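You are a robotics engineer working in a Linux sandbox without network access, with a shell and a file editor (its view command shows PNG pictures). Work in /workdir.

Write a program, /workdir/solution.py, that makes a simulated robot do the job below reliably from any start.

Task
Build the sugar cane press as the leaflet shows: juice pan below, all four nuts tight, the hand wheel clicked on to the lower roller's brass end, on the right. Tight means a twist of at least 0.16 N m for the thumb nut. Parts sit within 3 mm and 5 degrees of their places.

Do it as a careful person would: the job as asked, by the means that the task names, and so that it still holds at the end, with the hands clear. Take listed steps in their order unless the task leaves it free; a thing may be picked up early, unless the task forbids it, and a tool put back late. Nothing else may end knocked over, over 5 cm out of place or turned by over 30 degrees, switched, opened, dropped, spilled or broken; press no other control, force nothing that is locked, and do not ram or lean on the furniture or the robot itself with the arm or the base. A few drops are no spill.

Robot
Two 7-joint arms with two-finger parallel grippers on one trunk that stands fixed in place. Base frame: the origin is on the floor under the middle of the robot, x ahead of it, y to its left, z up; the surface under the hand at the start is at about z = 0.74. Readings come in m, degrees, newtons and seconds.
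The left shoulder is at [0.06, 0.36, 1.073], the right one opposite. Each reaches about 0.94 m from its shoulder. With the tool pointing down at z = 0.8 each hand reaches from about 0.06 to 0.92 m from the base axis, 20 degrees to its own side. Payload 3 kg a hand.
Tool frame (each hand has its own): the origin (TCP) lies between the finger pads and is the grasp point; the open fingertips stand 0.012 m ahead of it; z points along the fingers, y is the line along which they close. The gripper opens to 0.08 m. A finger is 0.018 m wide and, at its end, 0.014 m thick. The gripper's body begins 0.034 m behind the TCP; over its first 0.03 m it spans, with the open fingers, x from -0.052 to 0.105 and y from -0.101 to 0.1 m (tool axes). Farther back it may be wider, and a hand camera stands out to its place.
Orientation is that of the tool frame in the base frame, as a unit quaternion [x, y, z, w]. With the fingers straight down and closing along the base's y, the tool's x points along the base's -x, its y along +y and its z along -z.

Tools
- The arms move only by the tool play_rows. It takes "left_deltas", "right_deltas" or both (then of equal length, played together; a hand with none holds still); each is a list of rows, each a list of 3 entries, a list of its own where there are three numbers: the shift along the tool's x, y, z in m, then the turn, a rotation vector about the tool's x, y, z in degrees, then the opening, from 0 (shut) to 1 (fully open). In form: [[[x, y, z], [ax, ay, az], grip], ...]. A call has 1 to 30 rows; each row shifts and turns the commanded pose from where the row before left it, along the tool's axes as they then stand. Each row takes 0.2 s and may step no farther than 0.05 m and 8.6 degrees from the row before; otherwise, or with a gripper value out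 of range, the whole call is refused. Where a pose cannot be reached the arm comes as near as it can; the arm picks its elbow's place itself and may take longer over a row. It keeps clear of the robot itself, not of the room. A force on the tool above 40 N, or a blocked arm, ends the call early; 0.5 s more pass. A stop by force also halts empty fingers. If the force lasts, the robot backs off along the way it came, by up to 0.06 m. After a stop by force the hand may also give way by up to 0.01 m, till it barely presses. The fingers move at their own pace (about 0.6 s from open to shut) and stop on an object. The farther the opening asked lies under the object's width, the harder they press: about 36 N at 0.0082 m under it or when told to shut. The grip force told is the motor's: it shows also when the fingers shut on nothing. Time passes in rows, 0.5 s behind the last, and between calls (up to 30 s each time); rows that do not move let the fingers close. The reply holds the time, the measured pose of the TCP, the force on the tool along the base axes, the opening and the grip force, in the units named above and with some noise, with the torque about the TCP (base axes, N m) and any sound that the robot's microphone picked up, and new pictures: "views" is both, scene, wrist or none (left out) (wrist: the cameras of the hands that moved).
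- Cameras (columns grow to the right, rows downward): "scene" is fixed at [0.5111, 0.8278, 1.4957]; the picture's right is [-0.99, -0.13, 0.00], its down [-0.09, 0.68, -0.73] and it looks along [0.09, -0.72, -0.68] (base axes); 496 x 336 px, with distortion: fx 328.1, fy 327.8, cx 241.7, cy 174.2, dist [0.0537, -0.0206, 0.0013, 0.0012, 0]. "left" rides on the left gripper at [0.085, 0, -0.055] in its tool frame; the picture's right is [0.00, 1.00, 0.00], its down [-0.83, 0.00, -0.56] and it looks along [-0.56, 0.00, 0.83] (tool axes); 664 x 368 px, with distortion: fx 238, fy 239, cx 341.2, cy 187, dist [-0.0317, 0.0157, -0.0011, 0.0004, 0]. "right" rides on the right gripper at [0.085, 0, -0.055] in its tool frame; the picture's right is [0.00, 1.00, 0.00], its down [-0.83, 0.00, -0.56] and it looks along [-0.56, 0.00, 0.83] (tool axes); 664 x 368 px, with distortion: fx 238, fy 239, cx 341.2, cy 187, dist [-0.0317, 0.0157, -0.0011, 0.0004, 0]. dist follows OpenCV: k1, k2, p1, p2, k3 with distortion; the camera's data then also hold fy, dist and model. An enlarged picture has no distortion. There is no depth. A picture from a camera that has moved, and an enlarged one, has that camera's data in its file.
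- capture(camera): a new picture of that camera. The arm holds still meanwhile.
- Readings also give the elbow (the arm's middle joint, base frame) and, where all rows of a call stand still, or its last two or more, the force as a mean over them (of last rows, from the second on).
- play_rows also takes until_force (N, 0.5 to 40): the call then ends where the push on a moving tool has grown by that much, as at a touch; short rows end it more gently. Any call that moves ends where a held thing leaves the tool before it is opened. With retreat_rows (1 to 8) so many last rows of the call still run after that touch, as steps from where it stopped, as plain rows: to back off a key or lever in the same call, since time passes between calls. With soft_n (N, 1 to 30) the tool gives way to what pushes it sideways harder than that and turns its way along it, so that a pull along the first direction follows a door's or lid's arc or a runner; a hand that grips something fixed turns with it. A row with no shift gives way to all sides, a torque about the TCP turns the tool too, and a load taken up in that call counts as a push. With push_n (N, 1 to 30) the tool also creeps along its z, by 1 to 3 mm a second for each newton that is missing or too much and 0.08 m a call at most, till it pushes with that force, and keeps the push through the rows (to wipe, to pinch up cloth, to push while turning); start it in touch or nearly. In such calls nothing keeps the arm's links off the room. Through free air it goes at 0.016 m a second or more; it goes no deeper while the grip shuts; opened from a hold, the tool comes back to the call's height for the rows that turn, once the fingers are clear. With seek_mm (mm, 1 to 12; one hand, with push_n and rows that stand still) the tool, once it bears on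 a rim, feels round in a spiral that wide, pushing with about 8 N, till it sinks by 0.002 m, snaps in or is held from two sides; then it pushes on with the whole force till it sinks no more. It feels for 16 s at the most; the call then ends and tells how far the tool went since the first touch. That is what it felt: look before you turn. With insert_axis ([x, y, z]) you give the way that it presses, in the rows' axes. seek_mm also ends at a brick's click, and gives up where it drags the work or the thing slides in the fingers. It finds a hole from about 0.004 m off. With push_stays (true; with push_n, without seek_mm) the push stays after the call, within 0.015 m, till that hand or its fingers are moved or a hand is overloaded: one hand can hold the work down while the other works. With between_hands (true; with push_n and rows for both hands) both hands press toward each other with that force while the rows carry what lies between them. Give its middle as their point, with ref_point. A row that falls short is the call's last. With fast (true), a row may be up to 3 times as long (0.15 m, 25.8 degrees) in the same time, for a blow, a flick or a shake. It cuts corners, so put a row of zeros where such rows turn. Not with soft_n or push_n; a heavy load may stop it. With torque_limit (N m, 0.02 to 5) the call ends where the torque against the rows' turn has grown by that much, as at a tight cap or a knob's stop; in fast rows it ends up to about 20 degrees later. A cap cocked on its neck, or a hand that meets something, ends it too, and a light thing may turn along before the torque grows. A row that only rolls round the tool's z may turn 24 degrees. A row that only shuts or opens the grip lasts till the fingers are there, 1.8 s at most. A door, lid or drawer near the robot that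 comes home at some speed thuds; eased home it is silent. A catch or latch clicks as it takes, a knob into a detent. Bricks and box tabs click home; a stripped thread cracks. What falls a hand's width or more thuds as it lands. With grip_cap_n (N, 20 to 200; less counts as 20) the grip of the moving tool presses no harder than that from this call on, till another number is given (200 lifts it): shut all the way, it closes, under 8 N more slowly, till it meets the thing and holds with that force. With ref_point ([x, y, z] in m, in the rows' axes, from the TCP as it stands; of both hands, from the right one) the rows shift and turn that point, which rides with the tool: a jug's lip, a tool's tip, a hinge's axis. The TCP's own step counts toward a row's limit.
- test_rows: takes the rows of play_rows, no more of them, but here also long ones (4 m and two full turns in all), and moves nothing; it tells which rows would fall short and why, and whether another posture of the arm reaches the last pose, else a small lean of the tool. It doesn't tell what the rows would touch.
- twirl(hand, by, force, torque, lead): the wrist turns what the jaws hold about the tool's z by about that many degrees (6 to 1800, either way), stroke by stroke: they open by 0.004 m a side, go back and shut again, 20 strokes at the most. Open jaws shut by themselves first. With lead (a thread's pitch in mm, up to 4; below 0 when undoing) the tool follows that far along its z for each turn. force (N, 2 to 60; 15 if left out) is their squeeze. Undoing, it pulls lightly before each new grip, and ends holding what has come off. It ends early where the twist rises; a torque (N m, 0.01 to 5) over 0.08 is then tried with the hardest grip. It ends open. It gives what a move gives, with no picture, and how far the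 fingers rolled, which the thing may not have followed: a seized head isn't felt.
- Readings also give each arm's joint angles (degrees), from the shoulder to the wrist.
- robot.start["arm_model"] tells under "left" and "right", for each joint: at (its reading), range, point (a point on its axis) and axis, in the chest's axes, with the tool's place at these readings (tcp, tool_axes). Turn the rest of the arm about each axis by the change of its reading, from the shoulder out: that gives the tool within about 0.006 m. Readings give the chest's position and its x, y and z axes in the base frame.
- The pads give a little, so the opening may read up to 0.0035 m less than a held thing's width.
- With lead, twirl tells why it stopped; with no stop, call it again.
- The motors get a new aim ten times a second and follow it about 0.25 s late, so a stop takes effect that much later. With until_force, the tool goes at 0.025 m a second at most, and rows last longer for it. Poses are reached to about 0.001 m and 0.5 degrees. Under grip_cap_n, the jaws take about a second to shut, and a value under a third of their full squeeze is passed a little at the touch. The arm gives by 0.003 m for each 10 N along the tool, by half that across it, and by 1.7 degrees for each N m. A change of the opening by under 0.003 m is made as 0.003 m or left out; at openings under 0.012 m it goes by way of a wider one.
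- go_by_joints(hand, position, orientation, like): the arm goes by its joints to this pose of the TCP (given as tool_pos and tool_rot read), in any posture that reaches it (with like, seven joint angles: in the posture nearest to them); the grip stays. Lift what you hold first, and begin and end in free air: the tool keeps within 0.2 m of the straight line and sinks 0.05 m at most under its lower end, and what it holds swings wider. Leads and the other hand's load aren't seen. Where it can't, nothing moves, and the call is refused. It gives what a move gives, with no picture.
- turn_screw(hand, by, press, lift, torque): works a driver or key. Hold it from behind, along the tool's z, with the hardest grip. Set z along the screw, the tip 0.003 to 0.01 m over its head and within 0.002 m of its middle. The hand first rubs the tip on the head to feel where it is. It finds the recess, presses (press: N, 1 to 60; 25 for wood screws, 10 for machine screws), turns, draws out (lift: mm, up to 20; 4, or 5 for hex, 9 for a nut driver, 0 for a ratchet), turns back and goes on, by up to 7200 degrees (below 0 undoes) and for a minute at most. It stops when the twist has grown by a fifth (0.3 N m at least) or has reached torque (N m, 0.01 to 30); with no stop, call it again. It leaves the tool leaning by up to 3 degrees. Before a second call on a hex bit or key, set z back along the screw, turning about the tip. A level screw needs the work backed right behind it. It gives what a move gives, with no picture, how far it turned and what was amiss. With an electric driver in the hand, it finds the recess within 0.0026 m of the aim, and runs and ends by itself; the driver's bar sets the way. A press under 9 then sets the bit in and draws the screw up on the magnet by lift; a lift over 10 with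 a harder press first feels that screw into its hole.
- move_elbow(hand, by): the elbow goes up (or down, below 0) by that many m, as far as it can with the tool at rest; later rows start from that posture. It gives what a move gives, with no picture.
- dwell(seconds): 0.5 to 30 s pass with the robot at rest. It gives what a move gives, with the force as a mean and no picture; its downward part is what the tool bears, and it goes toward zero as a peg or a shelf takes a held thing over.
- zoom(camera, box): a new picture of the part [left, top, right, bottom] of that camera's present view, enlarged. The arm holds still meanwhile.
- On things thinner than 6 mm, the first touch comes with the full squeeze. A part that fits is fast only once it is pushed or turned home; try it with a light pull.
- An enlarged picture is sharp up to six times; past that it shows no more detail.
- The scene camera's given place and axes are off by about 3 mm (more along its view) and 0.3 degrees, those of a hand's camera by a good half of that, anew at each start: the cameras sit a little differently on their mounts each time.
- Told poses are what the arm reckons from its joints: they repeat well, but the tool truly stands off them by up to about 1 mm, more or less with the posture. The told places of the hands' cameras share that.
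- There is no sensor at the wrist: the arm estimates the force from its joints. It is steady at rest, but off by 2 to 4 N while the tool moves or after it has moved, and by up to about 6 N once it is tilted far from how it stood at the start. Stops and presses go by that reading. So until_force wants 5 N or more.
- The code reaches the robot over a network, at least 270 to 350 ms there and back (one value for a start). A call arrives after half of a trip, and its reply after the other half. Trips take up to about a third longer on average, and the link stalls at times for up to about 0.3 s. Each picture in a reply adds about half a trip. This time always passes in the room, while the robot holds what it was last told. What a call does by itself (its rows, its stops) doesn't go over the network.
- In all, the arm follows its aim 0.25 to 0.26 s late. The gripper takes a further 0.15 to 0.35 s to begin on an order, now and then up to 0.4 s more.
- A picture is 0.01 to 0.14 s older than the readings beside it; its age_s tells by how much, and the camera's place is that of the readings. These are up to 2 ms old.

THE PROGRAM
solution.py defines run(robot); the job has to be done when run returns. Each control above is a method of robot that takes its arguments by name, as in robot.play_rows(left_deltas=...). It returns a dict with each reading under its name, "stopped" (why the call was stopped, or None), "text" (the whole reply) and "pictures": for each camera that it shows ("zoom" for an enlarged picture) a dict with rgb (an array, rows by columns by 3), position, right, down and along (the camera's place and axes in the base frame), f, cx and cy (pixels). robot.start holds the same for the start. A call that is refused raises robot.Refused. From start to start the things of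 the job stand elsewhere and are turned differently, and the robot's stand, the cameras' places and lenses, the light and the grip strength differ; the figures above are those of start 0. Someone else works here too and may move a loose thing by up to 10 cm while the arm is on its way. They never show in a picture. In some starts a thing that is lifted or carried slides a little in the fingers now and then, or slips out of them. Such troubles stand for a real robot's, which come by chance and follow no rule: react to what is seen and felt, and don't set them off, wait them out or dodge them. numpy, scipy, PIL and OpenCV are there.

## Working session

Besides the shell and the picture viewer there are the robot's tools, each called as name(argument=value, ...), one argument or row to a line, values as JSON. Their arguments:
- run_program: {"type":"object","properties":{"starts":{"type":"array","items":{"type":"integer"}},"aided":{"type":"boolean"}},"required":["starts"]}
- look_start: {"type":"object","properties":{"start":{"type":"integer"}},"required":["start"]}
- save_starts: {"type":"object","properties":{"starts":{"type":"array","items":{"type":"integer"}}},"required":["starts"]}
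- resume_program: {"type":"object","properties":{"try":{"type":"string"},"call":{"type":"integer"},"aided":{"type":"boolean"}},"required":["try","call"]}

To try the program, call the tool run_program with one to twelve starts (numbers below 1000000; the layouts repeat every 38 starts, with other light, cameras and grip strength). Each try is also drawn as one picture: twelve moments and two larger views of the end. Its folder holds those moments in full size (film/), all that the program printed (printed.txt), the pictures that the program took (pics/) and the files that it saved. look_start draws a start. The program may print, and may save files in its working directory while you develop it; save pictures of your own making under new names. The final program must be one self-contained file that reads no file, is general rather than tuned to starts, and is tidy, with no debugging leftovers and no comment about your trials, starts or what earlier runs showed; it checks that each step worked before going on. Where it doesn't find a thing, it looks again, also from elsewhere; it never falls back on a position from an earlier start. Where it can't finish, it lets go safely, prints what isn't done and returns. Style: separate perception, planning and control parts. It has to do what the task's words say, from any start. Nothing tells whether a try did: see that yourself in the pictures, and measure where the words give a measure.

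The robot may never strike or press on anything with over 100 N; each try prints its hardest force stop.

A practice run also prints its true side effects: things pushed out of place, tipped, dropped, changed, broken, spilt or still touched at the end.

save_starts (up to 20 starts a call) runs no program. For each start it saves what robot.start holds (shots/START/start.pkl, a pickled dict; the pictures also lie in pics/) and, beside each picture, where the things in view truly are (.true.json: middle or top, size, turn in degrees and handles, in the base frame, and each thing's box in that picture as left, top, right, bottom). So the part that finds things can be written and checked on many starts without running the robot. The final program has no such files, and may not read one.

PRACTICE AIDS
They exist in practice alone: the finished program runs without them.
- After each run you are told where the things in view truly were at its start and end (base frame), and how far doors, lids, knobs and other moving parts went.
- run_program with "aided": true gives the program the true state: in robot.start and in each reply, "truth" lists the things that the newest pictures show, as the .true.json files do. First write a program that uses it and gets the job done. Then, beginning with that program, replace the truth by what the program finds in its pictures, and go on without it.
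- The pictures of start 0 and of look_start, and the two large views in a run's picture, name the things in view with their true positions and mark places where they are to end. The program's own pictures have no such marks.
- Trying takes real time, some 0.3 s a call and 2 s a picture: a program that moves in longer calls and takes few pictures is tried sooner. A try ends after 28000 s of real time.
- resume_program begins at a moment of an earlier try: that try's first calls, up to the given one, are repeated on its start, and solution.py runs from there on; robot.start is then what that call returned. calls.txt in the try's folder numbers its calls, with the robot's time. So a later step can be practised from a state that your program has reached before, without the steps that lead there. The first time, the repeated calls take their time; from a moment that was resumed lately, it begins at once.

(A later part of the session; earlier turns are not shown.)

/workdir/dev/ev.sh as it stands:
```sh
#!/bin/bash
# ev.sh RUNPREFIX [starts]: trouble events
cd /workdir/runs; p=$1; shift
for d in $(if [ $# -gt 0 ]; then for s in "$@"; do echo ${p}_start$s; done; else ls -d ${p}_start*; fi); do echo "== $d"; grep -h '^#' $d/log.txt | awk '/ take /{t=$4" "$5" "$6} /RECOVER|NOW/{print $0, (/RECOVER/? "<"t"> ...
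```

run_program(
  starts=[227,221,229,342,344,346,348,352,354,357,361,370],
  aided=true,
)

```text
start 227: the program ran to its end; ended at 420 s after 209 calls; force stops 0; side effects: none; picture: runs/044_start227/film.png
truly, at the start (base frame, m): juice pan middle [0.702, -0.186, 0.755], turned -163.0 degrees; bottom bearing middle [0.731, 0.392, 0.751], turned -102.0 degrees; bottom bearing middle [0.469, 0.374, 0.751], turned -172.0 degrees; spacer bearing middle [0.465, 0.165, 0.765], turned 146.0 degrees; spacer bearing middle [0.748, 0.287, 0.765], turned -10.0 degrees; clamp bearing middle [0.625, 0.52, 0.756], turned 106.0 degrees; clamp bearing middle [0.517, -0.009, 0.756], turned -122.0 degrees; drive roller middle [0.545, 0.36, 0.77], turned 178.0 degrees; plain roller middle [0.625, 0.37, 0.77], turned 178.0 degrees; thumb nut middle [0.635, -0.027, 0.748], turned -2.0 degrees; thumb nut middle [0.448, 0.068, 0.748], turned -112.0 degrees; thumb nut middle [0.588, -0.067, 0.748], turned -83.0 degrees; thumb nut middle [0.522, -0.122, 0.748], turned 119.0 degrees; hand wheel middle [0.728, -0.033, 0.805], turned 90.0 degrees; roller rest middle [0.583, 0.372, 0.748], turned -92.0 degrees
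truly, at the end (base frame, m): juice pan middle [0.657, 0.14, 0.767], turned 90.0 degrees; bottom bearing middle [0.658, 0.077, 0.821], turned -90.0 degrees; bottom bearing middle [0.658, 0.202, 0.821], turned -90.0 degrees; spacer bearing middle [0.658, 0.203, 0.857], turned 90.0 degrees; spacer bearing middle [0.657, 0.077, 0.857], turned -90.0 degrees; clamp bearing middle [0.658, 0.202, 0.898], turned 90.0 degrees; clamp bearing middle [0.657, 0.077, 0.898], turned -90.0 degrees; drive roller middle [0.658, 0.127, 0.832], turned 180.0 degrees; plain roller middle [0.658, 0.141, 0.882], turned 180.0 degrees; thumb nut middle [0.635, -0.027, 0.748], turned -2.0 degrees; thumb nut middle [0.448, 0.068, 0.748], turned -112.0 degrees; thumb nut middle [0.588, -0.067, 0.748], turned -83.0 degrees; thumb nut middle [0.522, -0.122, 0.748], turned 119.0 degrees; hand wheel middle [0.728, -0.033, 0.805], turned 90.0 degrees; clay lid middle [0.472, 0.86, 0.757], turned -90.0 degrees; clay lid middle [0.562, 0.79, 0.757], turned -90.0 degrees
209 left over []

start 221: the program ran to its end; ended at 343 s after 191 calls; force stops 0; side effects: none; picture: runs/044_start221/film.png
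truly, at the start (base frame, m): juice pan middle [0.786, -0.329, 0.755], turned 86.0 degrees; bottom bearing middle [0.499, 0.431, 0.751], turned -17.0 degrees; bottom bearing middle [0.649, 0.383, 0.751], turned 5.0 degrees; spacer bearing middle [0.635, 0.254, 0.765], turned -65.0 degrees; spacer bearing middle [0.552, 0.285, 0.765], turned -163.0 degrees; clamp bearing middle [0.589, 0.177, 0.756], turned 79.0 degrees; clamp bearing middle [0.593, -0.137, 0.756], turned 70.0 degrees; drive roller middle [0.735, 0.264, 0.77], turned -180.0 degrees; plain roller middle [0.815, 0.278, 0.77], turned -180.0 degrees; thumb nut middle [0.528, 0.022, 0.748], turned -140.0 degrees; thumb nut middle [0.524, -0.041, 0.748], turned 128.0 degrees; thumb nut middle [0.569, -0.266, 0.748], turned 177.0 degrees; thumb nut middle [0.569, -0.315, 0.748], turned 138.0 degrees; hand wheel middle [0.786, -0.139, 0.805], turned 89.0 degrees
truly, at the end (base frame, m): juice pan middle [0.708, 0.04, 0.767], turned 90.0 degrees; bottom bearing middle [0.708, 0.101, 0.821], turned -90.0 degrees; bottom bearing middle [0.708, -0.022, 0.821], turned 90.0 degrees; spacer bearing middle [0.707, 0.103, 0.857], turned -90.0 degrees; spacer bearing middle [0.707, -0.023, 0.857], turned 90.0 degrees; clamp bearing middle [0.707, -0.022, 0.898], turned 90.0 degrees; clamp bearing middle [0.708, 0.101, 0.898], turned 90.0 degrees; drive roller middle [0.708, 0.027, 0.832], turned -180.0 degrees; plain roller middle [0.708, 0.04, 0.882], turned 180.0 degrees; thumb nut middle [0.528, 0.022, 0.748], turned -140.0 degrees; thumb nut middle [0.524, -0.041, 0.748], turned 128.0 degrees; thumb nut middle [0.569, -0.266, 0.748], turned 177.0 degrees; thumb nut middle [0.569, -0.315, 0.748], turned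 138.0 degrees; hand wheel middle [0.786, -0.139, 0.805], turned 89.0 degrees; clay lid middle [0.522, 0.76, 0.757], turned -90.0 degrees; clay lid middle [0.612, 0.69, 0.757], turned -90.0 degrees
191 left over []

start 229: the program ran to its end; ended at 453 s after 217 calls; force stops 0; side effects: none; picture: runs/044_start229/film.png
truly, at the start (base frame, m): juice pan middle [0.684, -0.167, 0.755], turned -106.0 degrees; bottom bearing middle [0.593, 0.495, 0.751], turned 146.0 degrees; bottom bearing middle [0.391, 0.187, 0.751], turned -44.0 degrees; spacer bearing middle [0.674, 0.232, 0.765], turned -85.0 degrees; spacer bearing middle [0.425, 0.404, 0.765], turned 172.0 degrees; clamp bearing middle [0.67, 0.018, 0.756], turned 148.0 degrees; clamp bearing middle [0.405, 0.096, 0.756], turned 69.0 degrees; drive roller middle [0.498, 0.274, 0.77], turned 172.0 degrees; plain roller middle [0.579, 0.275, 0.77], turned 172.0 degrees; thumb nut middle [0.347, -0.019, 0.748], turned 163.0 degrees; thumb nut middle [0.35, -0.133, 0.748], turned -132.0 degrees; thumb nut middle [0.548, -0.202, 0.748], turned -177.0 degrees; thumb nut middle [0.382, -0.273, 0.748], turned -62.0 degrees; hand wheel middle [0.487, -0.073, 0.805], turned 101.0 degrees; roller rest middle [0.538, 0.282, 0.748], turned -98.0 degrees; leaflet middle [0.849, 0.184, 0.873], turned -90.0 degrees
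truly, at the end (base frame, m): juice pan middle [0.557, 0.089, 0.767], turned -91.0 degrees; bottom bearing middle [0.558, 0.028, 0.821], turned 90.0 degrees; bottom bearing middle [0.558, 0.152, 0.821], turned -91.0 degrees; spacer bearing middle [0.558, 0.027, 0.857], turned -90.0 degrees; spacer bearing middle [0.558, 0.153, 0.857], turned 90.0 degrees; clamp bearing middle [0.557, 0.153, 0.898], turned 90.0 degrees; clamp bearing middle [0.557, 0.028, 0.898], turned 90.0 degrees; drive roller middle [0.558, 0.077, 0.832], turned -180.0 degrees; plain roller middle [0.558, 0.09, 0.882], turned 180.0 degrees; thumb nut middle [0.347, -0.019, 0.748], turned 163.0 degrees; thumb nut middle [0.35, -0.133, 0.748], turned -132.0 degrees; thumb nut middle [0.548, -0.202, 0.748], turned -177.0 degrees; thumb nut middle [0.382, -0.273, 0.748], turned -62.0 degrees; hand wheel middle [0.487, -0.073, 0.805], turned 101.0 degrees; clay lid middle [0.462, 0.74, 0.757], turned -90.0 degrees; clay lid middle [0.372, 0.81, 0.757], turned -90.0 degrees
217 left over []

start 342: the program ran to its end; ended at 1022 s after 486 calls; force stops 0; side effects: cp low0 on the floor; picture: runs/044_start342/film.png
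truly, at the start (base frame, m): juice pan middle [0.738, -0.286, 0.755], turned 87.0 degrees; bottom bearing middle [0.53, 0.339, 0.751], turned 8.0 degrees; bottom bearing middle [0.607, 0.463, 0.751], turned 43.0 degrees; spacer bearing middle [0.548, 0.247, 0.765], turned 96.0 degrees; spacer bearing middle [0.611, 0.352, 0.765], turned 100.0 degrees; clamp bearing middle [0.539, 0.15, 0.756], turned 153.0 degrees; clamp bearing middle [0.558, -0.095, 0.756], turned 110.0 degrees; drive roller middle [0.734, 0.241, 0.77], turned 157.0 degrees; plain roller middle [0.812, 0.221, 0.77], turned 157.0 degrees; thumb nut middle [0.514, -0.03, 0.748], turned 162.0 degrees; thumb nut middle [0.663, -0.112, 0.748], turned -61.0 degrees; thumb nut middle [0.559, -0.201, 0.748], turned 154.0 degrees; thumb nut middle [0.664, -0.178, 0.748], turned -177.0 degrees; hand wheel middle [0.799, -0.146, 0.805], turned 105.0 degrees; roller rest middle [0.774, 0.238, 0.748], turned -113.0 degrees
truly, at the end (base frame, m): juice pan middle [0.708, 0.039, 0.767], turned 90.0 degrees; bottom bearing middle [0.805, 1.051, 0.011], turned 131.0 degrees; bottom bearing middle [0.707, -0.022, 0.821], turned 90.0 degrees; spacer bearing middle [0.548, 0.247, 0.765], turned 96.0 degrees; spacer bearing middle [0.611, 0.352, 0.765], turned 100.0 degrees; clamp bearing middle [0.539, 0.15, 0.756], turned 153.0 degrees; clamp bearing middle [0.558, -0.095, 0.756], turned 110.0 degrees; drive roller middle [0.734, 0.241, 0.77], turned 157.0 degrees; plain roller middle [0.812, 0.221, 0.77], turned 157.0 degrees; thumb nut middle [0.514, -0.03, 0.748], turned 162.0 degrees; thumb nut middle [0.663, -0.112, 0.748], turned -61.0 degrees; thumb nut middle [0.559, -0.201, 0.748], turned 154.0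 degrees; thumb nut middle [0.664, -0.178, 0.748], turned -177.0 degrees; hand wheel middle [0.799, -0.146, 0.805], turned 105.0 degrees; clay lid middle [0.522, 0.76, 0.757], turned -90.0 degrees; clay lid middle [0.612, 0.69, 0.757], turned -90.0 degrees
Trouble: the fingers missed the juice pan.
Trouble: the bottom bearing slipped.
486 left over ['bottom bearing']

start 344: the program ran to its end; ended at 367 s after 203 calls; force stops 0; side effects: none; picture: runs/044_start344/film.png
truly, at the start (base frame, m): juice pan middle [0.696, -0.327, 0.755], turned 95.0 degrees; bottom bearing middle [0.64, 0.482, 0.751], turned 90.0 degrees; bottom bearing middle [0.566, 0.386, 0.751], turned -80.0 degrees; spacer bearing middle [0.533, 0.218, 0.765], turned 106.0 degrees; spacer bearing middle [0.825, 0.142, 0.765], turned 25.0 degrees; clamp bearing middle [0.518, 0.144, 0.756], turned 54.0 degrees; clamp bearing middle [0.545, -0.116, 0.756], turned -96.0 degrees; drive roller middle [0.709, 0.283, 0.77], turned -166.0 degrees; plain roller middle [0.783, 0.314, 0.77], turned -166.0 degrees; thumb nut middle [0.53, 0.013, 0.748], turned 123.0 degrees; thumb nut middle [0.514, -0.042, 0.748], turned 25.0 degrees; thumb nut middle [0.579, -0.176, 0.748], turned -68.0 degrees; thumb nut middle [0.522, -0.229, 0.748], turned 155.0 degrees; hand wheel middle [0.773, -0.2, 0.805], turned 125.0 degrees
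truly, at the end (base frame, m): juice pan middle [0.707, 0.041, 0.767], turned 90.0 degrees; bottom bearing middle [0.708, 0.102, 0.821], turned 90.0 degrees; bottom bearing middle [0.707, -0.022, 0.821], turned 90.0 degrees; spacer bearing middle [0.708, -0.023, 0.857], turned 90.0 degrees; spacer bearing middle [0.708, 0.103, 0.857], turned 90.0 degrees; clamp bearing middle [0.708, 0.102, 0.898], turned 90.0 degrees; clamp bearing middle [0.708, -0.022, 0.898], turned -90.0 degrees; drive roller middle [0.708, 0.026, 0.832], turned 180.0 degrees; plain roller middle [0.708, 0.04, 0.882], turned 180.0 degrees; thumb nut middle [0.53, 0.013, 0.748], turned 123.0 degrees; thumb nut middle [0.514, -0.042, 0.748], turned 25.0 degrees; thumb nut middle [0.579, -0.176, 0.748], turned -68.0 degrees; thumb nut middle [0.522, -0.229, 0.748], turned 155.0 degrees; hand wheel middle [0.773, -0.2, 0.805], turned 125.0 degrees; clay lid middle [0.522, 0.76, 0.757], turned -90.0 degrees; clay lid middle [0.612, 0.69, 0.757], turned -90.0 degrees
203 left over []

start 346: the program ran to its end; ended at 527 s after 262 calls; force stops 0; side effects: none; picture: runs/044_start346/film.png
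truly, at the start (base frame, m): juice pan middle [0.731, -0.249, 0.755], turned -94.0 degrees; bottom bearing middle [0.438, 0.298, 0.751], turned 27.0 degrees; bottom bearing middle [0.618, 0.59, 0.751], turned -82.0 degrees; spacer bearing middle [0.542, 0.35, 0.765], turned -52.0 degrees; spacer bearing middle [0.68, 0.482, 0.765], turned 91.0 degrees; clamp bearing middle [0.5, 0.16, 0.756], turned 35.0 degrees; clamp bearing middle [0.626, 0.206, 0.756], turned -64.0 degrees; drive roller middle [0.629, 0.337, 0.77], turned 180.0 degrees; plain roller middle [0.709, 0.35, 0.77], turned 180.0 degrees; thumb nut middle [0.52, 0.016, 0.748], turned 119.0 degrees; thumb nut middle [0.556, -0.194, 0.748], turned 75.0 degrees; thumb nut middle [0.478, -0.133, 0.748], turned -38.0 degrees; thumb nut middle [0.593, -0.25, 0.748], turned -31.0 degrees; hand wheel middle [0.667, -0.121, 0.805], turned 117.0 degrees; wheel holder middle [0.665, -0.117, 0.757], turned -63.0 degrees; roller rest middle [0.667, 0.35, 0.748], turned -90.0 degrees
truly, at the end (base frame, m): juice pan middle [0.657, 0.09, 0.767], turned -90.0 degrees; bottom bearing middle [0.656, 0.152, 0.821], turned 91.0 degrees; bottom bearing middle [0.657, 0.028, 0.821], turned 90.0 degrees; spacer bearing middle [0.657, 0.027, 0.857], turned -90.0 degrees; spacer bearing middle [0.657, 0.153, 0.857], turned 90.0 degrees; clamp bearing middle [0.656, 0.028, 0.898], turned 90.0 degrees; clamp bearing middle [0.657, 0.152, 0.898], turned 90.0 degrees; drive roller middle [0.656, 0.077, 0.832], turned 0.0 degrees; plain roller middle [0.657, 0.09, 0.882], turned 180.0 degrees; thumb nut middle [0.52, 0.016, 0.748], turned 119.0 degrees; thumb nut middle [0.556, -0.194, 0.748], turned 75.0 degrees; thumb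 nut middle [0.478, -0.133, 0.748], turned -38.0 degrees; thumb nut middle [0.593, -0.25, 0.748], turned -31.0 degrees; hand wheel middle [0.667, -0.121, 0.805], turned 117.0 degrees; clay lid middle [0.472, 0.81, 0.757], turned -90.0 degrees; clay lid middle [0.562, 0.74, 0.757], turned -90.0 degrees
Trouble: the spacer bearing slipped.
262 left over []

start 348: the program ran to its end; ended at 403 s after 216 calls; force stops 0; side effects: none; picture: runs/044_start348/film.png
truly, at the start (base frame, m): juice pan middle [0.487, -0.231, 0.755], turned -84.0 degrees; bottom bearing middle [0.406, 0.364, 0.751], turned 59.0 degrees; bottom bearing middle [0.407, 0.514, 0.751], turned 85.0 degrees; spacer bearing middle [0.412, 0.206, 0.765], turned 37.0 degrees; spacer bearing middle [0.711, 0.146, 0.765], turned 28.0 degrees; clamp bearing middle [0.495, 0.305, 0.756], turned -2.0 degrees; clamp bearing middle [0.703, -0.007, 0.756], turned 134.0 degrees; drive roller middle [0.578, 0.343, 0.77], turned 169.0 degrees; plain roller middle [0.659, 0.34, 0.77], turned 169.0 degrees; thumb nut middle [0.363, 0.071, 0.748], turned -115.0 degrees; thumb nut middle [0.423, -0.046, 0.748], turned 126.0 degrees; thumb nut middle [0.346, -0.065, 0.748], turned -121.0 degrees; thumb nut middle [0.374, -0.22, 0.748], turned 115.0 degrees; hand wheel middle [0.659, -0.135, 0.805], turned 115.0 degrees; wheel holder middle [0.657, -0.131, 0.757], turned -65.0 degrees; roller rest middle [0.618, 0.349, 0.748], turned -101.0 degrees
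truly, at the end (base frame, m): juice pan middle [0.557, 0.089, 0.767], turned -90.0 degrees; bottom bearing middle [0.557, 0.152, 0.821], turned 90.0 degrees; bottom bearing middle [0.557, 0.028, 0.821], turned 91.0 degrees; spacer bearing middle [0.557, 0.027, 0.857], turned 90.0 degrees; spacer bearing middle [0.557, 0.153, 0.857], turned 90.0 degrees; clamp bearing middle [0.557, 0.028, 0.898], turned -90.0 degrees; clamp bearing middle [0.557, 0.151, 0.898], turned 90.0 degrees; drive roller middle [0.557, 0.077, 0.832], turned 180.0 degrees; plain roller middle [0.558, 0.09, 0.882], turned -180.0 degrees; thumb nut middle [0.363, 0.071, 0.748], turned -115.0 degrees; thumb nut middle [0.423, -0.046, 0.748], turned 126.0 degrees; thumb nut middle [0.346, -0.065, 0.748], turned -121.0 degrees; thumb nut middle [0.374, -0.22, 0.748], turned 115.0 degrees; hand wheel middle [0.659, -0.135, 0.805], turned 115.0 degrees; clay lid middle [0.462, 0.74, 0.757], turned -90.0 degrees; clay lid middle [0.372, 0.81, 0.757], turned -90.0 degrees
216 left over []

start 352: the program ran to its end; ended at 911 s after 413 calls; force stops 0; side effects: none; picture: runs/044_start352/film.png
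truly, at the start (base frame, m): juice pan middle [0.788, -0.218, 0.755], turned -63.0 degrees; bottom bearing middle [0.56, 0.194, 0.751], turned 2.0 degrees; bottom bearing middle [0.718, 0.471, 0.751], turned -173.0 degrees; spacer bearing middle [0.624, 0.419, 0.765], turned 66.0 degrees; spacer bearing middle [0.642, 0.148, 0.765], turned 56.0 degrees; clamp bearing middle [0.633, 0.499, 0.756], turned -82.0 degrees; clamp bearing middle [0.639, 0.267, 0.756], turned -122.0 degrees; drive roller middle [0.83, 0.373, 0.77], turned -179.0 degrees; plain roller middle [0.91, 0.387, 0.77], turned -179.0 degrees; thumb nut middle [0.613, 0.074, 0.748], turned 179.0 degrees; thumb nut middle [0.663, 0.05, 0.748], turned 27.0 degrees; thumb nut middle [0.636, -0.029, 0.748], turned -4.0 degrees; thumb nut middle [0.626, -0.187, 0.748], turned -83.0 degrees; hand wheel middle [0.796, -0.068, 0.805], turned 123.0 degrees
truly, at the end (base frame, m): juice pan middle [0.807, 0.139, 0.767], turned -90.0 degrees; bottom bearing middle [0.807, 0.078, 0.821], turned 90.0 degrees; bottom bearing middle [0.807, 0.203, 0.821], turned 90.0 degrees; spacer bearing middle [0.807, 0.077, 0.857], turned -90.0 degrees; spacer bearing middle [0.807, 0.203, 0.857], turned -90.0 degrees; clamp bearing middle [0.807, 0.202, 0.898], turned -90.0 degrees; clamp bearing middle [0.807, 0.077, 0.898], turned 90.0 degrees; drive roller middle [0.806, 0.126, 0.832], turned 0.0 degrees; plain roller middle [0.807, 0.14, 0.882], turned 180.0 degrees; thumb nut middle [0.613, 0.074, 0.748], turned 179.0 degrees; thumb nut middle [0.663, 0.05, 0.748], turned 27.0 degrees; thumb nut middle [0.647, -0.12, 0.748], turned -6.0 degrees; thumb nut middle [0.626, -0.187, 0.748], turned -83.0 degrees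; hand wheel middle [0.796, -0.068, 0.805], turned 123.0 degrees
Trouble: the juice pan is not where it was.
Trouble: the bottom bearing has shifted in the fingers.
Trouble: the bottom bearing has shifted in the fingers.
Trouble: the bottom bearing slipped.
Trouble: the bottom bearing slipped.
413 left over []

start 354: the program ran to its end; ended at 659 s after 337 calls; force stops 0; side effects: none; picture: runs/044_start354/film.png
truly, at the start (base frame, m): juice pan middle [0.708, -0.31, 0.755], turned 43.0 degrees; bottom bearing middle [0.503, 0.138, 0.751], turned 130.0 degrees; bottom bearing middle [0.873, 0.353, 0.751], turned 78.0 degrees; spacer bearing middle [0.512, 0.452, 0.765], turned -144.0 degrees; spacer bearing middle [0.78, 0.206, 0.765], turned -12.0 degrees; clamp bearing middle [0.513, -0.041, 0.756], turned 172.0 degrees; clamp bearing middle [0.488, 0.052, 0.756], turned 127.0 degrees; drive roller middle [0.629, 0.287, 0.77], turned 180.0 degrees; plain roller middle [0.709, 0.3, 0.77], turned 180.0 degrees; thumb nut middle [0.46, -0.086, 0.748], turned -4.0 degrees; thumb nut middle [0.482, -0.185, 0.748], turned -63.0 degrees; thumb nut middle [0.523, -0.123, 0.748], turned 11.0 degrees; thumb nut middle [0.488, -0.279, 0.748], turned -91.0 degrees; hand wheel middle [0.676, -0.119, 0.805], turned 102.0 degrees; roller rest middle [0.667, 0.3, 0.748], turned -90.0 degrees; wheel holder middle [0.675, -0.115, 0.757], turned -78.0 degrees
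truly, at the end (base frame, m): juice pan middle [0.658, 0.04, 0.767], turned 91.0 degrees; bottom bearing middle [0.657, -0.022, 0.821], turned -90.0 degrees; bottom bearing middle [0.657, 0.102, 0.821], turned -90.0 degrees; spacer bearing middle [0.658, -0.023, 0.857], turned -90.0 degrees; spacer bearing middle [0.657, 0.103, 0.857], turned -90.0 degrees; clamp bearing middle [0.657, 0.101, 0.898], turned -90.0 degrees; clamp bearing middle [0.658, -0.022, 0.898], turned 90.0 degrees; drive roller middle [0.658, 0.027, 0.832], turned -180.0 degrees; plain roller middle [0.658, 0.04, 0.882], turned -180.0 degrees; thumb nut middle [0.46, -0.086, 0.748], turned -4.0 degrees; thumb nut middle [0.482, -0.185, 0.748], turned -63.0 degrees; thumb nut middle [0.523, -0.123, 0.748], turned 11.0 degrees; thumb nut middle [0.488, -0.279, 0.748], turned -91.0 degrees; hand wheel middle [0.676, -0.119, 0.805], turned 102.0 degrees; clay lid middle [0.472, 0.76, 0.757], turned -90.0 degrees; clay lid middle [0.562, 0.69, 0.757], turned -90.0 degrees
Trouble: the bottom bearing does not go to its seat.
Trouble: the bottom bearing is not where it was.
Trouble: the bottom bearing is not where it was.
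337 left over []

start 357: the program ran to its end; ended at 431 s after 231 calls; force stops 0; side effects: none; picture: runs/044_start357/film.png
truly, at the start (base frame, m): juice pan middle [0.726, -0.277, 0.755], turned -68.0 degrees; bottom bearing middle [0.465, 0.296, 0.751], turned 42.0 degrees; bottom bearing middle [0.417, 0.485, 0.751], turned 5.0 degrees; spacer bearing middle [0.434, 0.217, 0.765], turned 70.0 degrees; spacer bearing middle [0.435, 0.128, 0.765], turned 54.0 degrees; clamp bearing middle [0.466, -0.005, 0.756], turned 155.0 degrees; clamp bearing middle [0.393, 0.334, 0.756], turned 13.0 degrees; drive roller middle [0.595, 0.31, 0.77], turned -173.0 degrees; plain roller middle [0.673, 0.333, 0.77], turned -173.0 degrees; thumb nut middle [0.391, -0.077, 0.748], turned -87.0 degrees; thumb nut middle [0.478, -0.088, 0.748], turned -39.0 degrees; thumb nut middle [0.497, -0.16, 0.748], turned -2.0 degrees; thumb nut middle [0.472, -0.247, 0.748], turned 171.0 degrees; hand wheel middle [0.696, -0.123, 0.805], turned 118.0 degrees; leaflet middle [0.839, 0.176, 0.873], turned -91.0 degrees; roller rest middle [0.631, 0.328, 0.748], turned -83.0 degrees
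truly, at the end (base frame, m): juice pan middle [0.606, 0.039, 0.767], turned -90.0 degrees; bottom bearing middle [0.607, 0.102, 0.821], turned -90.0 degrees; bottom bearing middle [0.607, -0.022, 0.821], turned 89.0 degrees; spacer bearing middle [0.607, 0.103, 0.857], turned 90.0 degrees; spacer bearing middle [0.606, -0.023, 0.857], turned 90.0 degrees; clamp bearing middle [0.606, 0.102, 0.898], turned 90.0 degrees; clamp bearing middle [0.607, -0.021, 0.898], turned -90.0 degrees; drive roller middle [0.607, 0.027, 0.832], turned 180.0 degrees; plain roller middle [0.607, 0.04, 0.882], turned 180.0 degrees; thumb nut middle [0.391, -0.077, 0.748], turned -87.0 degrees; thumb nut middle [0.478, -0.088, 0.748], turned -39.0 degrees; thumb nut middle [0.497, -0.16, 0.748], turned -2.0 degrees; thumb nut middle [0.472, -0.247, 0.748], turned 171.0 degrees; hand wheel middle [0.696, -0.123, 0.805], turned 118.0 degrees; clay lid middle [0.422, 0.76, 0.757], turned -90.0 degrees; clay lid middle [0.512, 0.69, 0.757], turned -90.0 degrees
231 left over []

start 361: the program ran to its end; ended at 359 s after 193 calls; force stops 0; side effects: none; picture: runs/044_start361/film.png
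truly, at the start (base frame, m): juice pan middle [0.642, -0.374, 0.755], turned -115.0 degrees; bottom bearing middle [0.383, 0.349, 0.751], turned -2.0 degrees; bottom bearing middle [0.369, 0.237, 0.751], turned -24.0 degrees; spacer bearing middle [0.604, 0.147, 0.765], turned 81.0 degrees; spacer bearing middle [0.444, 0.331, 0.765], turned 27.0 degrees; clamp bearing middle [0.437, 0.13, 0.756], turned -178.0 degrees; clamp bearing middle [0.632, -0.16, 0.756], turned 5.0 degrees; drive roller middle [0.569, 0.269, 0.77], turned 179.0 degrees; plain roller middle [0.649, 0.281, 0.77], turned 179.0 degrees; thumb nut middle [0.36, 0.048, 0.748], turned 26.0 degrees; thumb nut middle [0.338, -0.08, 0.748], turned -143.0 degrees; thumb nut middle [0.485, -0.241, 0.748], turned -57.0 degrees; thumb nut middle [0.419, -0.368, 0.748], turned 70.0 degrees; hand wheel middle [0.456, -0.163, 0.805], turned 81.0 degrees; leaflet middle [0.872, 0.02, 0.873], turned -88.0 degrees; roller rest middle [0.607, 0.282, 0.748], turned -91.0 degrees
truly, at the end (base frame, m): juice pan middle [0.557, -0.01, 0.767], turned -90.0 degrees; bottom bearing middle [0.558, 0.052, 0.821], turned -91.0 degrees; bottom bearing middle [0.557, -0.072, 0.821], turned -91.0 degrees; spacer bearing middle [0.557, 0.053, 0.857], turned 90.0 degrees; spacer bearing middle [0.556, -0.073, 0.857], turned 90.0 degrees; clamp bearing middle [0.556, -0.072, 0.898], turned 90.0 degrees; clamp bearing middle [0.557, 0.052, 0.898], turned 90.0 degrees; drive roller middle [0.557, -0.023, 0.832], turned 180.0 degrees; plain roller middle [0.557, -0.01, 0.882], turned 180.0 degrees; thumb nut middle [0.36, 0.048, 0.748], turned 26.0 degrees; thumb nut middle [0.338, -0.08, 0.748], turned -143.0 degrees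; thumb nut middle [0.485, -0.241, 0.748], turned -57.0 degrees; thumb nut middle [0.419, -0.368, 0.748], turned 70.0 degrees; hand wheel middle [0.456, -0.163, 0.805], turned 81.0 degrees; clay lid middle [0.372, 0.71, 0.757], turned -90.0 degrees; clay lid middle [0.462, 0.64, 0.757], turned -90.0 degrees
193 left over []

start 370: the program ran to its end; ended at 425 s after 239 calls; force stops 0; side effects: none; picture: runs/044_start370/film.png
truly, at the start (base frame, m): juice pan middle [0.597, -0.314, 0.755], turned 5.0 degrees; bottom bearing middle [0.447, 0.492, 0.751], turned -13.0 degrees; bottom bearing middle [0.437, 0.125, 0.751], turned 129.0 degrees; spacer bearing middle [0.484, 0.259, 0.765], turned -155.0 degrees; spacer bearing middle [0.575, 0.162, 0.765], turned -84.0 degrees; clamp bearing middle [0.454, 0.031, 0.756], turned 54.0 degrees; clamp bearing middle [0.359, 0.072, 0.756], turned -2.0 degrees; drive roller middle [0.631, 0.294, 0.77], turned 152.0 degrees; plain roller middle [0.708, 0.269, 0.77], turned 152.0 degrees; thumb nut middle [0.497, -0.064, 0.748], turned 136.0 degrees; thumb nut middle [0.489, -0.186, 0.748], turned -51.0 degrees; thumb nut middle [0.409, -0.172, 0.748], turned 21.0 degrees; thumb nut middle [0.446, -0.277, 0.748], turned 142.0 degrees; hand wheel middle [0.662, -0.181, 0.805], turned 89.0 degrees; leaflet middle [0.883, 0.123, 0.873], turned -92.0 degrees; roller rest middle [0.671, 0.288, 0.748], turned -118.0 degrees
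truly, at the end (base frame, m): juice pan middle [0.608, 0.039, 0.767], turned -91.0 degrees; bottom bearing middle [0.608, 0.101, 0.821], turned -90.0 degrees; bottom bearing middle [0.607, -0.022, 0.821], turned 90.0 degrees; spacer bearing middle [0.606, -0.023, 0.857], turned -90.0 degrees; spacer bearing middle [0.607, 0.103, 0.857], turned -90.0 degrees; clamp bearing middle [0.607, -0.023, 0.898], turned 90.0 degrees; clamp bearing middle [0.607, 0.103, 0.898], turned -90.0 degrees; drive roller middle [0.608, 0.027, 0.832], turned 180.0 degrees; plain roller middle [0.607, 0.04, 0.882], turned 180.0 degrees; thumb nut middle [0.497, -0.064, 0.748], turned 136.0 degrees; thumb nut middle [0.489, -0.186, 0.748], turned -51.0 degrees; thumb nut middle [0.409, -0.172, 0.748], turned 21.0 degrees; thumb nut middle [0.446, -0.277, 0.748], turned 142.0 degrees; hand wheel middle [0.662, -0.181, 0.805], turned 89.0 degrees; clay lid middle [0.422, 0.76, 0.757], turned -90.0 degrees; clay lid middle [0.512, 0.69, 0.757], turned -90.0 degrees
Trouble: the spacer bearing slipped.
Trouble: the spacer bearing slipped.
239 left over []
```

```bash
cd /workdir; cat dev/build.sh; ls runs | tail -30; bash dev/ev.sh 044 342 352 354 | head -120
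```

```text
#!/bin/bash
# build.sh [extra dev file]: src -> solution.py
cd /workdir; cat src/[a-z]_*.py > dev/lib.py; cat src/[a-z]_*.py "$@" > solution.py
041_start327
041_start328
041_start329
041_start330
041_start331
042_start321
043_start219
043_start220
043_start221
043_start222
043_start223
043_start224
043_start225
043_start226
043_start227
043_start228
043_start229
043_start58
044_start221
044_start227
044_start229
044_start342
044_start344
044_start346
044_start348
044_start352
044_start354
044_start357
044_start361
044_start370
== 044_start342
50 the fingers missed the juice pan <right juice pan>
60 NOW juice pan [ 0.6742 -0.2548  0.755 ] views [57, 60] (('jui', 0.675, -0.254, 0.755, 1, 0.7), -4, array([0., 0., 1.])) true [([0.676, -0.255, 0.755], 86, 0)] 
60 NOW looked [ 0.6632 -0.281   0.7622] missing [] 
94 the bottom bearing slipped <left bottom bearing>
115 NOW bottom bearing [ 0.4082 -0.3776  0.75  ] views [112, 115] None true [([0.607, 0.463, 0.751], 43, 0)] 
121 NOW bottom bearing [ 0.4102 -0.3771  0.75  ] views [118, 121] None true [([0.607, 0.463, 0.751], 43, 0)] 
144 NOW bottom bearing [ 0.4391 -0.2874  0.782 ] views [141, 144] None true [([0.607, 0.463, 0.751], 43, 0)] 
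150 NOW bottom bearing [ 0.4412 -0.4016  0.751 ] views [147, 150] None true [([0.607, 0.463, 0.751], 43, 0)] 
153 NOW looked [0.4273 0.2614 0.8818] missing ['bottom bearing'] 
193 NOW bottom bearing [ 0.426  -0.2523  0.75  ] views [190, 193] None true [([0.607, 0.463, 0.751], 43, 0)] 
199 NOW bottom bearing [ 0.4221 -0.2504  0.75  ] views [196, 199] None true [([0.607, 0.463, 0.751], 43, 0)] 
205 NOW bottom bearing [ 0.5311 -0.4616  0.751 ] views [202, 205] None true [([0.607, 0.463, 0.751], 43, 0)] 
205 NOW looked [0.4273 0.2614 0.8818] missing ['bottom bearing'] 
224 NOW bottom bearing [0.9463 0.2169 0.751 ] views [220, 224] None true [([0.607, 0.463, 0.751], 43, 0)] 
232 NOW bottom bearing [0.9421 0.2157 0.751 ] views [228, 232] None true [([0.607, 0.463, 0.751], 43, 0)] 
255 NOW bottom bearing [ 0.4394 -0.3129  0.751 ] views [252, 255] None true [([0.607, 0.463, 0.751], 43, 0)] 
261 NOW bottom bearing [ 0.4392 -0.3115  0.751 ] views [258, 261] None true [([0.607, 0.463, 0.751], 43, 0)] 
270 NOW bottom bearing [ 0.3752 -0.3412  0.75  ] views [267, 270] None true [([0.607, 0.463, 0.751], 43, 0)] 
276 NOW bottom bearing [ 0.4203 -0.25    0.751 ] views [273, 276] None true [([0.607, 0.463, 0.751], 43, 0)] 
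282 NOW bottom bearing [ 0.4211 -0.2492  0.75  ] views [279, 282] None true [([0.607, 0.463, 0.751], 43, 0)] 
282 NOW looked [0.4273 0.2614 0.8818] missing ['bottom bearing'] 
320 NOW bottom bearing [ 0.4391 -0.2861  0.782 ] views [317, 320] None true [([0.707, -0.022, 0.821], 90, 0)] 
326 NOW bottom bearing [ 0.4383 -0.4273  0.751 ] views [323, 326] None true [([0.707, -0.022, 0.821], 90, 0)] 
332 NOW bottom bearing [ 0.4384 -0.4032  0.751 ] views [329, 332] None true [([0.707, -0.022, 0.821], 90, 0)] 
348 NOW bottom bearing [ 0.4073 -0.3779  0.75  ] views [345, 348] None true [([0.707, -0.022, 0.821], 90, 0)] 
354 NOW bottom bearing [ 0.4092 -0.3792  0.75  ] views [351, 354] None true [([0.707, -0.022, 0.821], 90, 0)] 
366 NOW looked [ 0.713  -0.0213  0.9615] missing ['bottom bearing'] 
389 NOW bottom bearing [ 0.4243 -0.2518  0.75  ] views [386, 389] None true [([0.707, -0.022, 0.821], 90, 0)] 
395 NOW bottom bearing [ 0.4243 -0.2518  0.75  ] views [392, 395] None true [([0.707, -0.022, 0.821], 90, 0)] 
401 NOW bottom bearing [ 0.3775 -0.3419  0.75  ] views [398, 401] None true [([0.707, -0.022, 0.821], 90, 0)] 
418 NOW looked [ 0.713  -0.0213  0.9615] missing ['bottom bearing'] 
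438 NOW bottom bearing [ 0.4398 -0.3106  0.751 ] views [435, 438] None true [([0.707, -0.022, 0.821], 90, 0)] 
447 NOW bottom bearing [ 0.3752 -0.3421  0.75  ] views [444, 447] None true [([0.707, -0.022, 0.821], 90, 0)] 
453 NOW bottom bearing [ 0.3752 -0.3421  0.75  ] views [450, 453] None true [([0.707, -0.022, 0.821], 90, 0)] 
462 NOW bottom bearing [ 0.4467 -0.2732  0.782 ] views [459, 462] None true [([0.707, -0.022, 0.821], 90, 0)] 
481 NOW bottom bearing [0.9427 0.2149 0.751 ] views [477, 481] None true [([0.707, -0.022, 0.821], 90, 0)] 
484 NOW looked [ 0.713  -0.0213  0.9615] missing ['bottom bearing'] 
== 044_start352
48 NOW bottom bearing [ 0.5384 -0.2625  0.751 ] views [45, 48] None true [([0.56, 0.194, 0.751], 2, 0)] 
54 NOW bottom bearing [ 0.5384 -0.2592  0.751 ] views [51, 54] None true [([0.56, 0.194, 0.751], 2, 0)] 
69 NOW bottom bearing [0.5594 0.1952 0.75  ] views [66, 69] (('bot', 0.56, 0.195, 0.751, 1, 0.66), -88, array([0., 0., 1.])) true [([0.56, 0.194, 0.751], 2, 0)] 
69 NOW looked [0.8071 0.1415 0.74  ] missing [] 
74 the juice pan is not where it was <right juice pan>
85 NOW juice pan [ 0.8485 -0.2256  0.755 ] views [82, 85] (('jui', 0.853, -0.229, 0.755, 1, 0.67), -153, array([0., 0., 1.])) true [([0.853, -0.228, 0.755], -63, 0)] 
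85 NOW looked [ 0.7232 -0.2493  0.8368] missing [] 
104 NOW juice pan [ 0.6471 -0.1035  0.755 ] views [101, 104] (('jui', 0.646, -0.104, 0.755, 1, 0.68), 0, array([0., 0., 1.])) true [([0.646, -0.103, 0.755], -90, 0)] 
151 the bottom bearing has shifted in the fingers <left bottom bearing>
155 the bottom bearing has shifted in the fingers <left bottom bearing>
171 NOW bottom bearing [ 0.6771 -0.1035  0.751 ] views [168, 171] (('bot', 0.676, -0.106, 0.751, 1, 0.66), -180, array([0., 0., 1.])) true [([0.676, -0.104, 0.751], -90, 0)] 
175 NOW looked [ 0.6944 -0.1038  0.8322] missing [] 
186 the bottom bearing slipped <left bottom bearing>
198 NOW bottom bearing [ 0.7375 -0.15    0.75  ] views [195, 198] (('bot', 0.74, -0.153, 0.751, -0, 0.65), 131, array([ 0.,  1., -0.])) true [([0.738, -0.152, 0.75], 42, 90)] 
198 NOW looked [ 0.6833 -0.1043  0.9412] missing [] 
238 NOW thumb nut [ 0.6471 -0.1185  0.7485] views [235, 238] (('thu', 0.65, -0.119, 0.748, 1, 0.71), 150, array([0., 0., 1.])) true [([0.647, -0.12, 0.748], -6, 0)] 
255 NOW bottom bearing [ 0.7084 -0.1474  0.7514] views [252, 255] (('bot', 0.711, -0.147, 0.751, -0, 0.64), 131, array([ 0.,  1., -0.])) true [([0.708, -0.147, 0.75], -140, 90)] 
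275 NOW bottom bearing [ 0.6471 -0.0285  0.782 ] views [272, 275] (('bot', 0.649, -0.027, 0.782, 0, 0.32), 151, array([-1.,  0.,  0.])) true [([0.645, -0.028, 0.782], -120, 90)] 
284 the bottom bearing slipped <left bottom bearing>
295 NOW bottom bearing [ 0.6382 -0.0218  0.782 ] views [292, 295] (('bot', 0.638, -0.023, 0.782, 0, 0.32), 147, array([-1.,  0.,  0.])) true [([0.637, -0.023, 0.782], -123, 90)] 
295 NOW looked [ 0.6405 -0.0246  0.8841] missing [] 
== 044_start354
105 the bottom bearing does not go to its seat <right bottom bearing>
121 NOW bottom bearing [0.482  0.1985 0.751 ] views [118, 121] (('bot', 0.483, 0.198, 0.751, 1, 0.6), 0, array([0., 0., 1.])) true [([0.483, 0.199, 0.751], -90, 0)] 
125 NOW looked [ 0.6602 -0.024   0.9649] missing [] 
128 the bottom bearing is not where it was <left bottom bearing>
138 NOW bottom bearing [0.4844 0.1314 0.751 ] views [135, 138] (('bot', 0.485, 0.132, 0.751, 1, 0.62), -172, array([0., 0., 1.])) true [([0.484, 0.133, 0.751], -82, 0)] 
138 NOW looked [0.4762 0.1977 0.8322] missing [] 
160 the bottom bearing is not where it was <left bottom bearing>
171 NOW bottom bearing [0.8733 0.3528 0.751 ] views [167, 171] (('bot', 0.874, 0.352, 0.751, 1, 0.84), 168, array([0., 0., 1.])) true [([0.873, 0.353, 0.751], 78, 0)] 
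171 NOW looked [0.8429 0.3565 0.8327] missing [] 
191 NOW bottom bearing [0.482  0.2435 0.751 ] views [188, 191] (('bot', 0.483, 0.243, 0.751, 1, 0.62), 30, array([0., 0., 1.])) true [([0.482, 0.244, 0.751], -60, 0)] 
253 NOW spacer bearing [0.7757 0.1969 0.765 ] views [250, 253] (('spa', 0.777, 0.198, 0.765, 1, 0.64), 78, array([0., 0., 1.])) true [([0.777, 0.198, 0.765], -12, 0)] 
268 NOW spacer bearing [0.7659 0.1813 0.765 ] views [265, 268] (('spa', 0.767, 0.182, 0.765, 1, 0.69), 78, array([0., 0., 1.])) true [([0.766, 0.182, 0.765], -12, 0)] 
```

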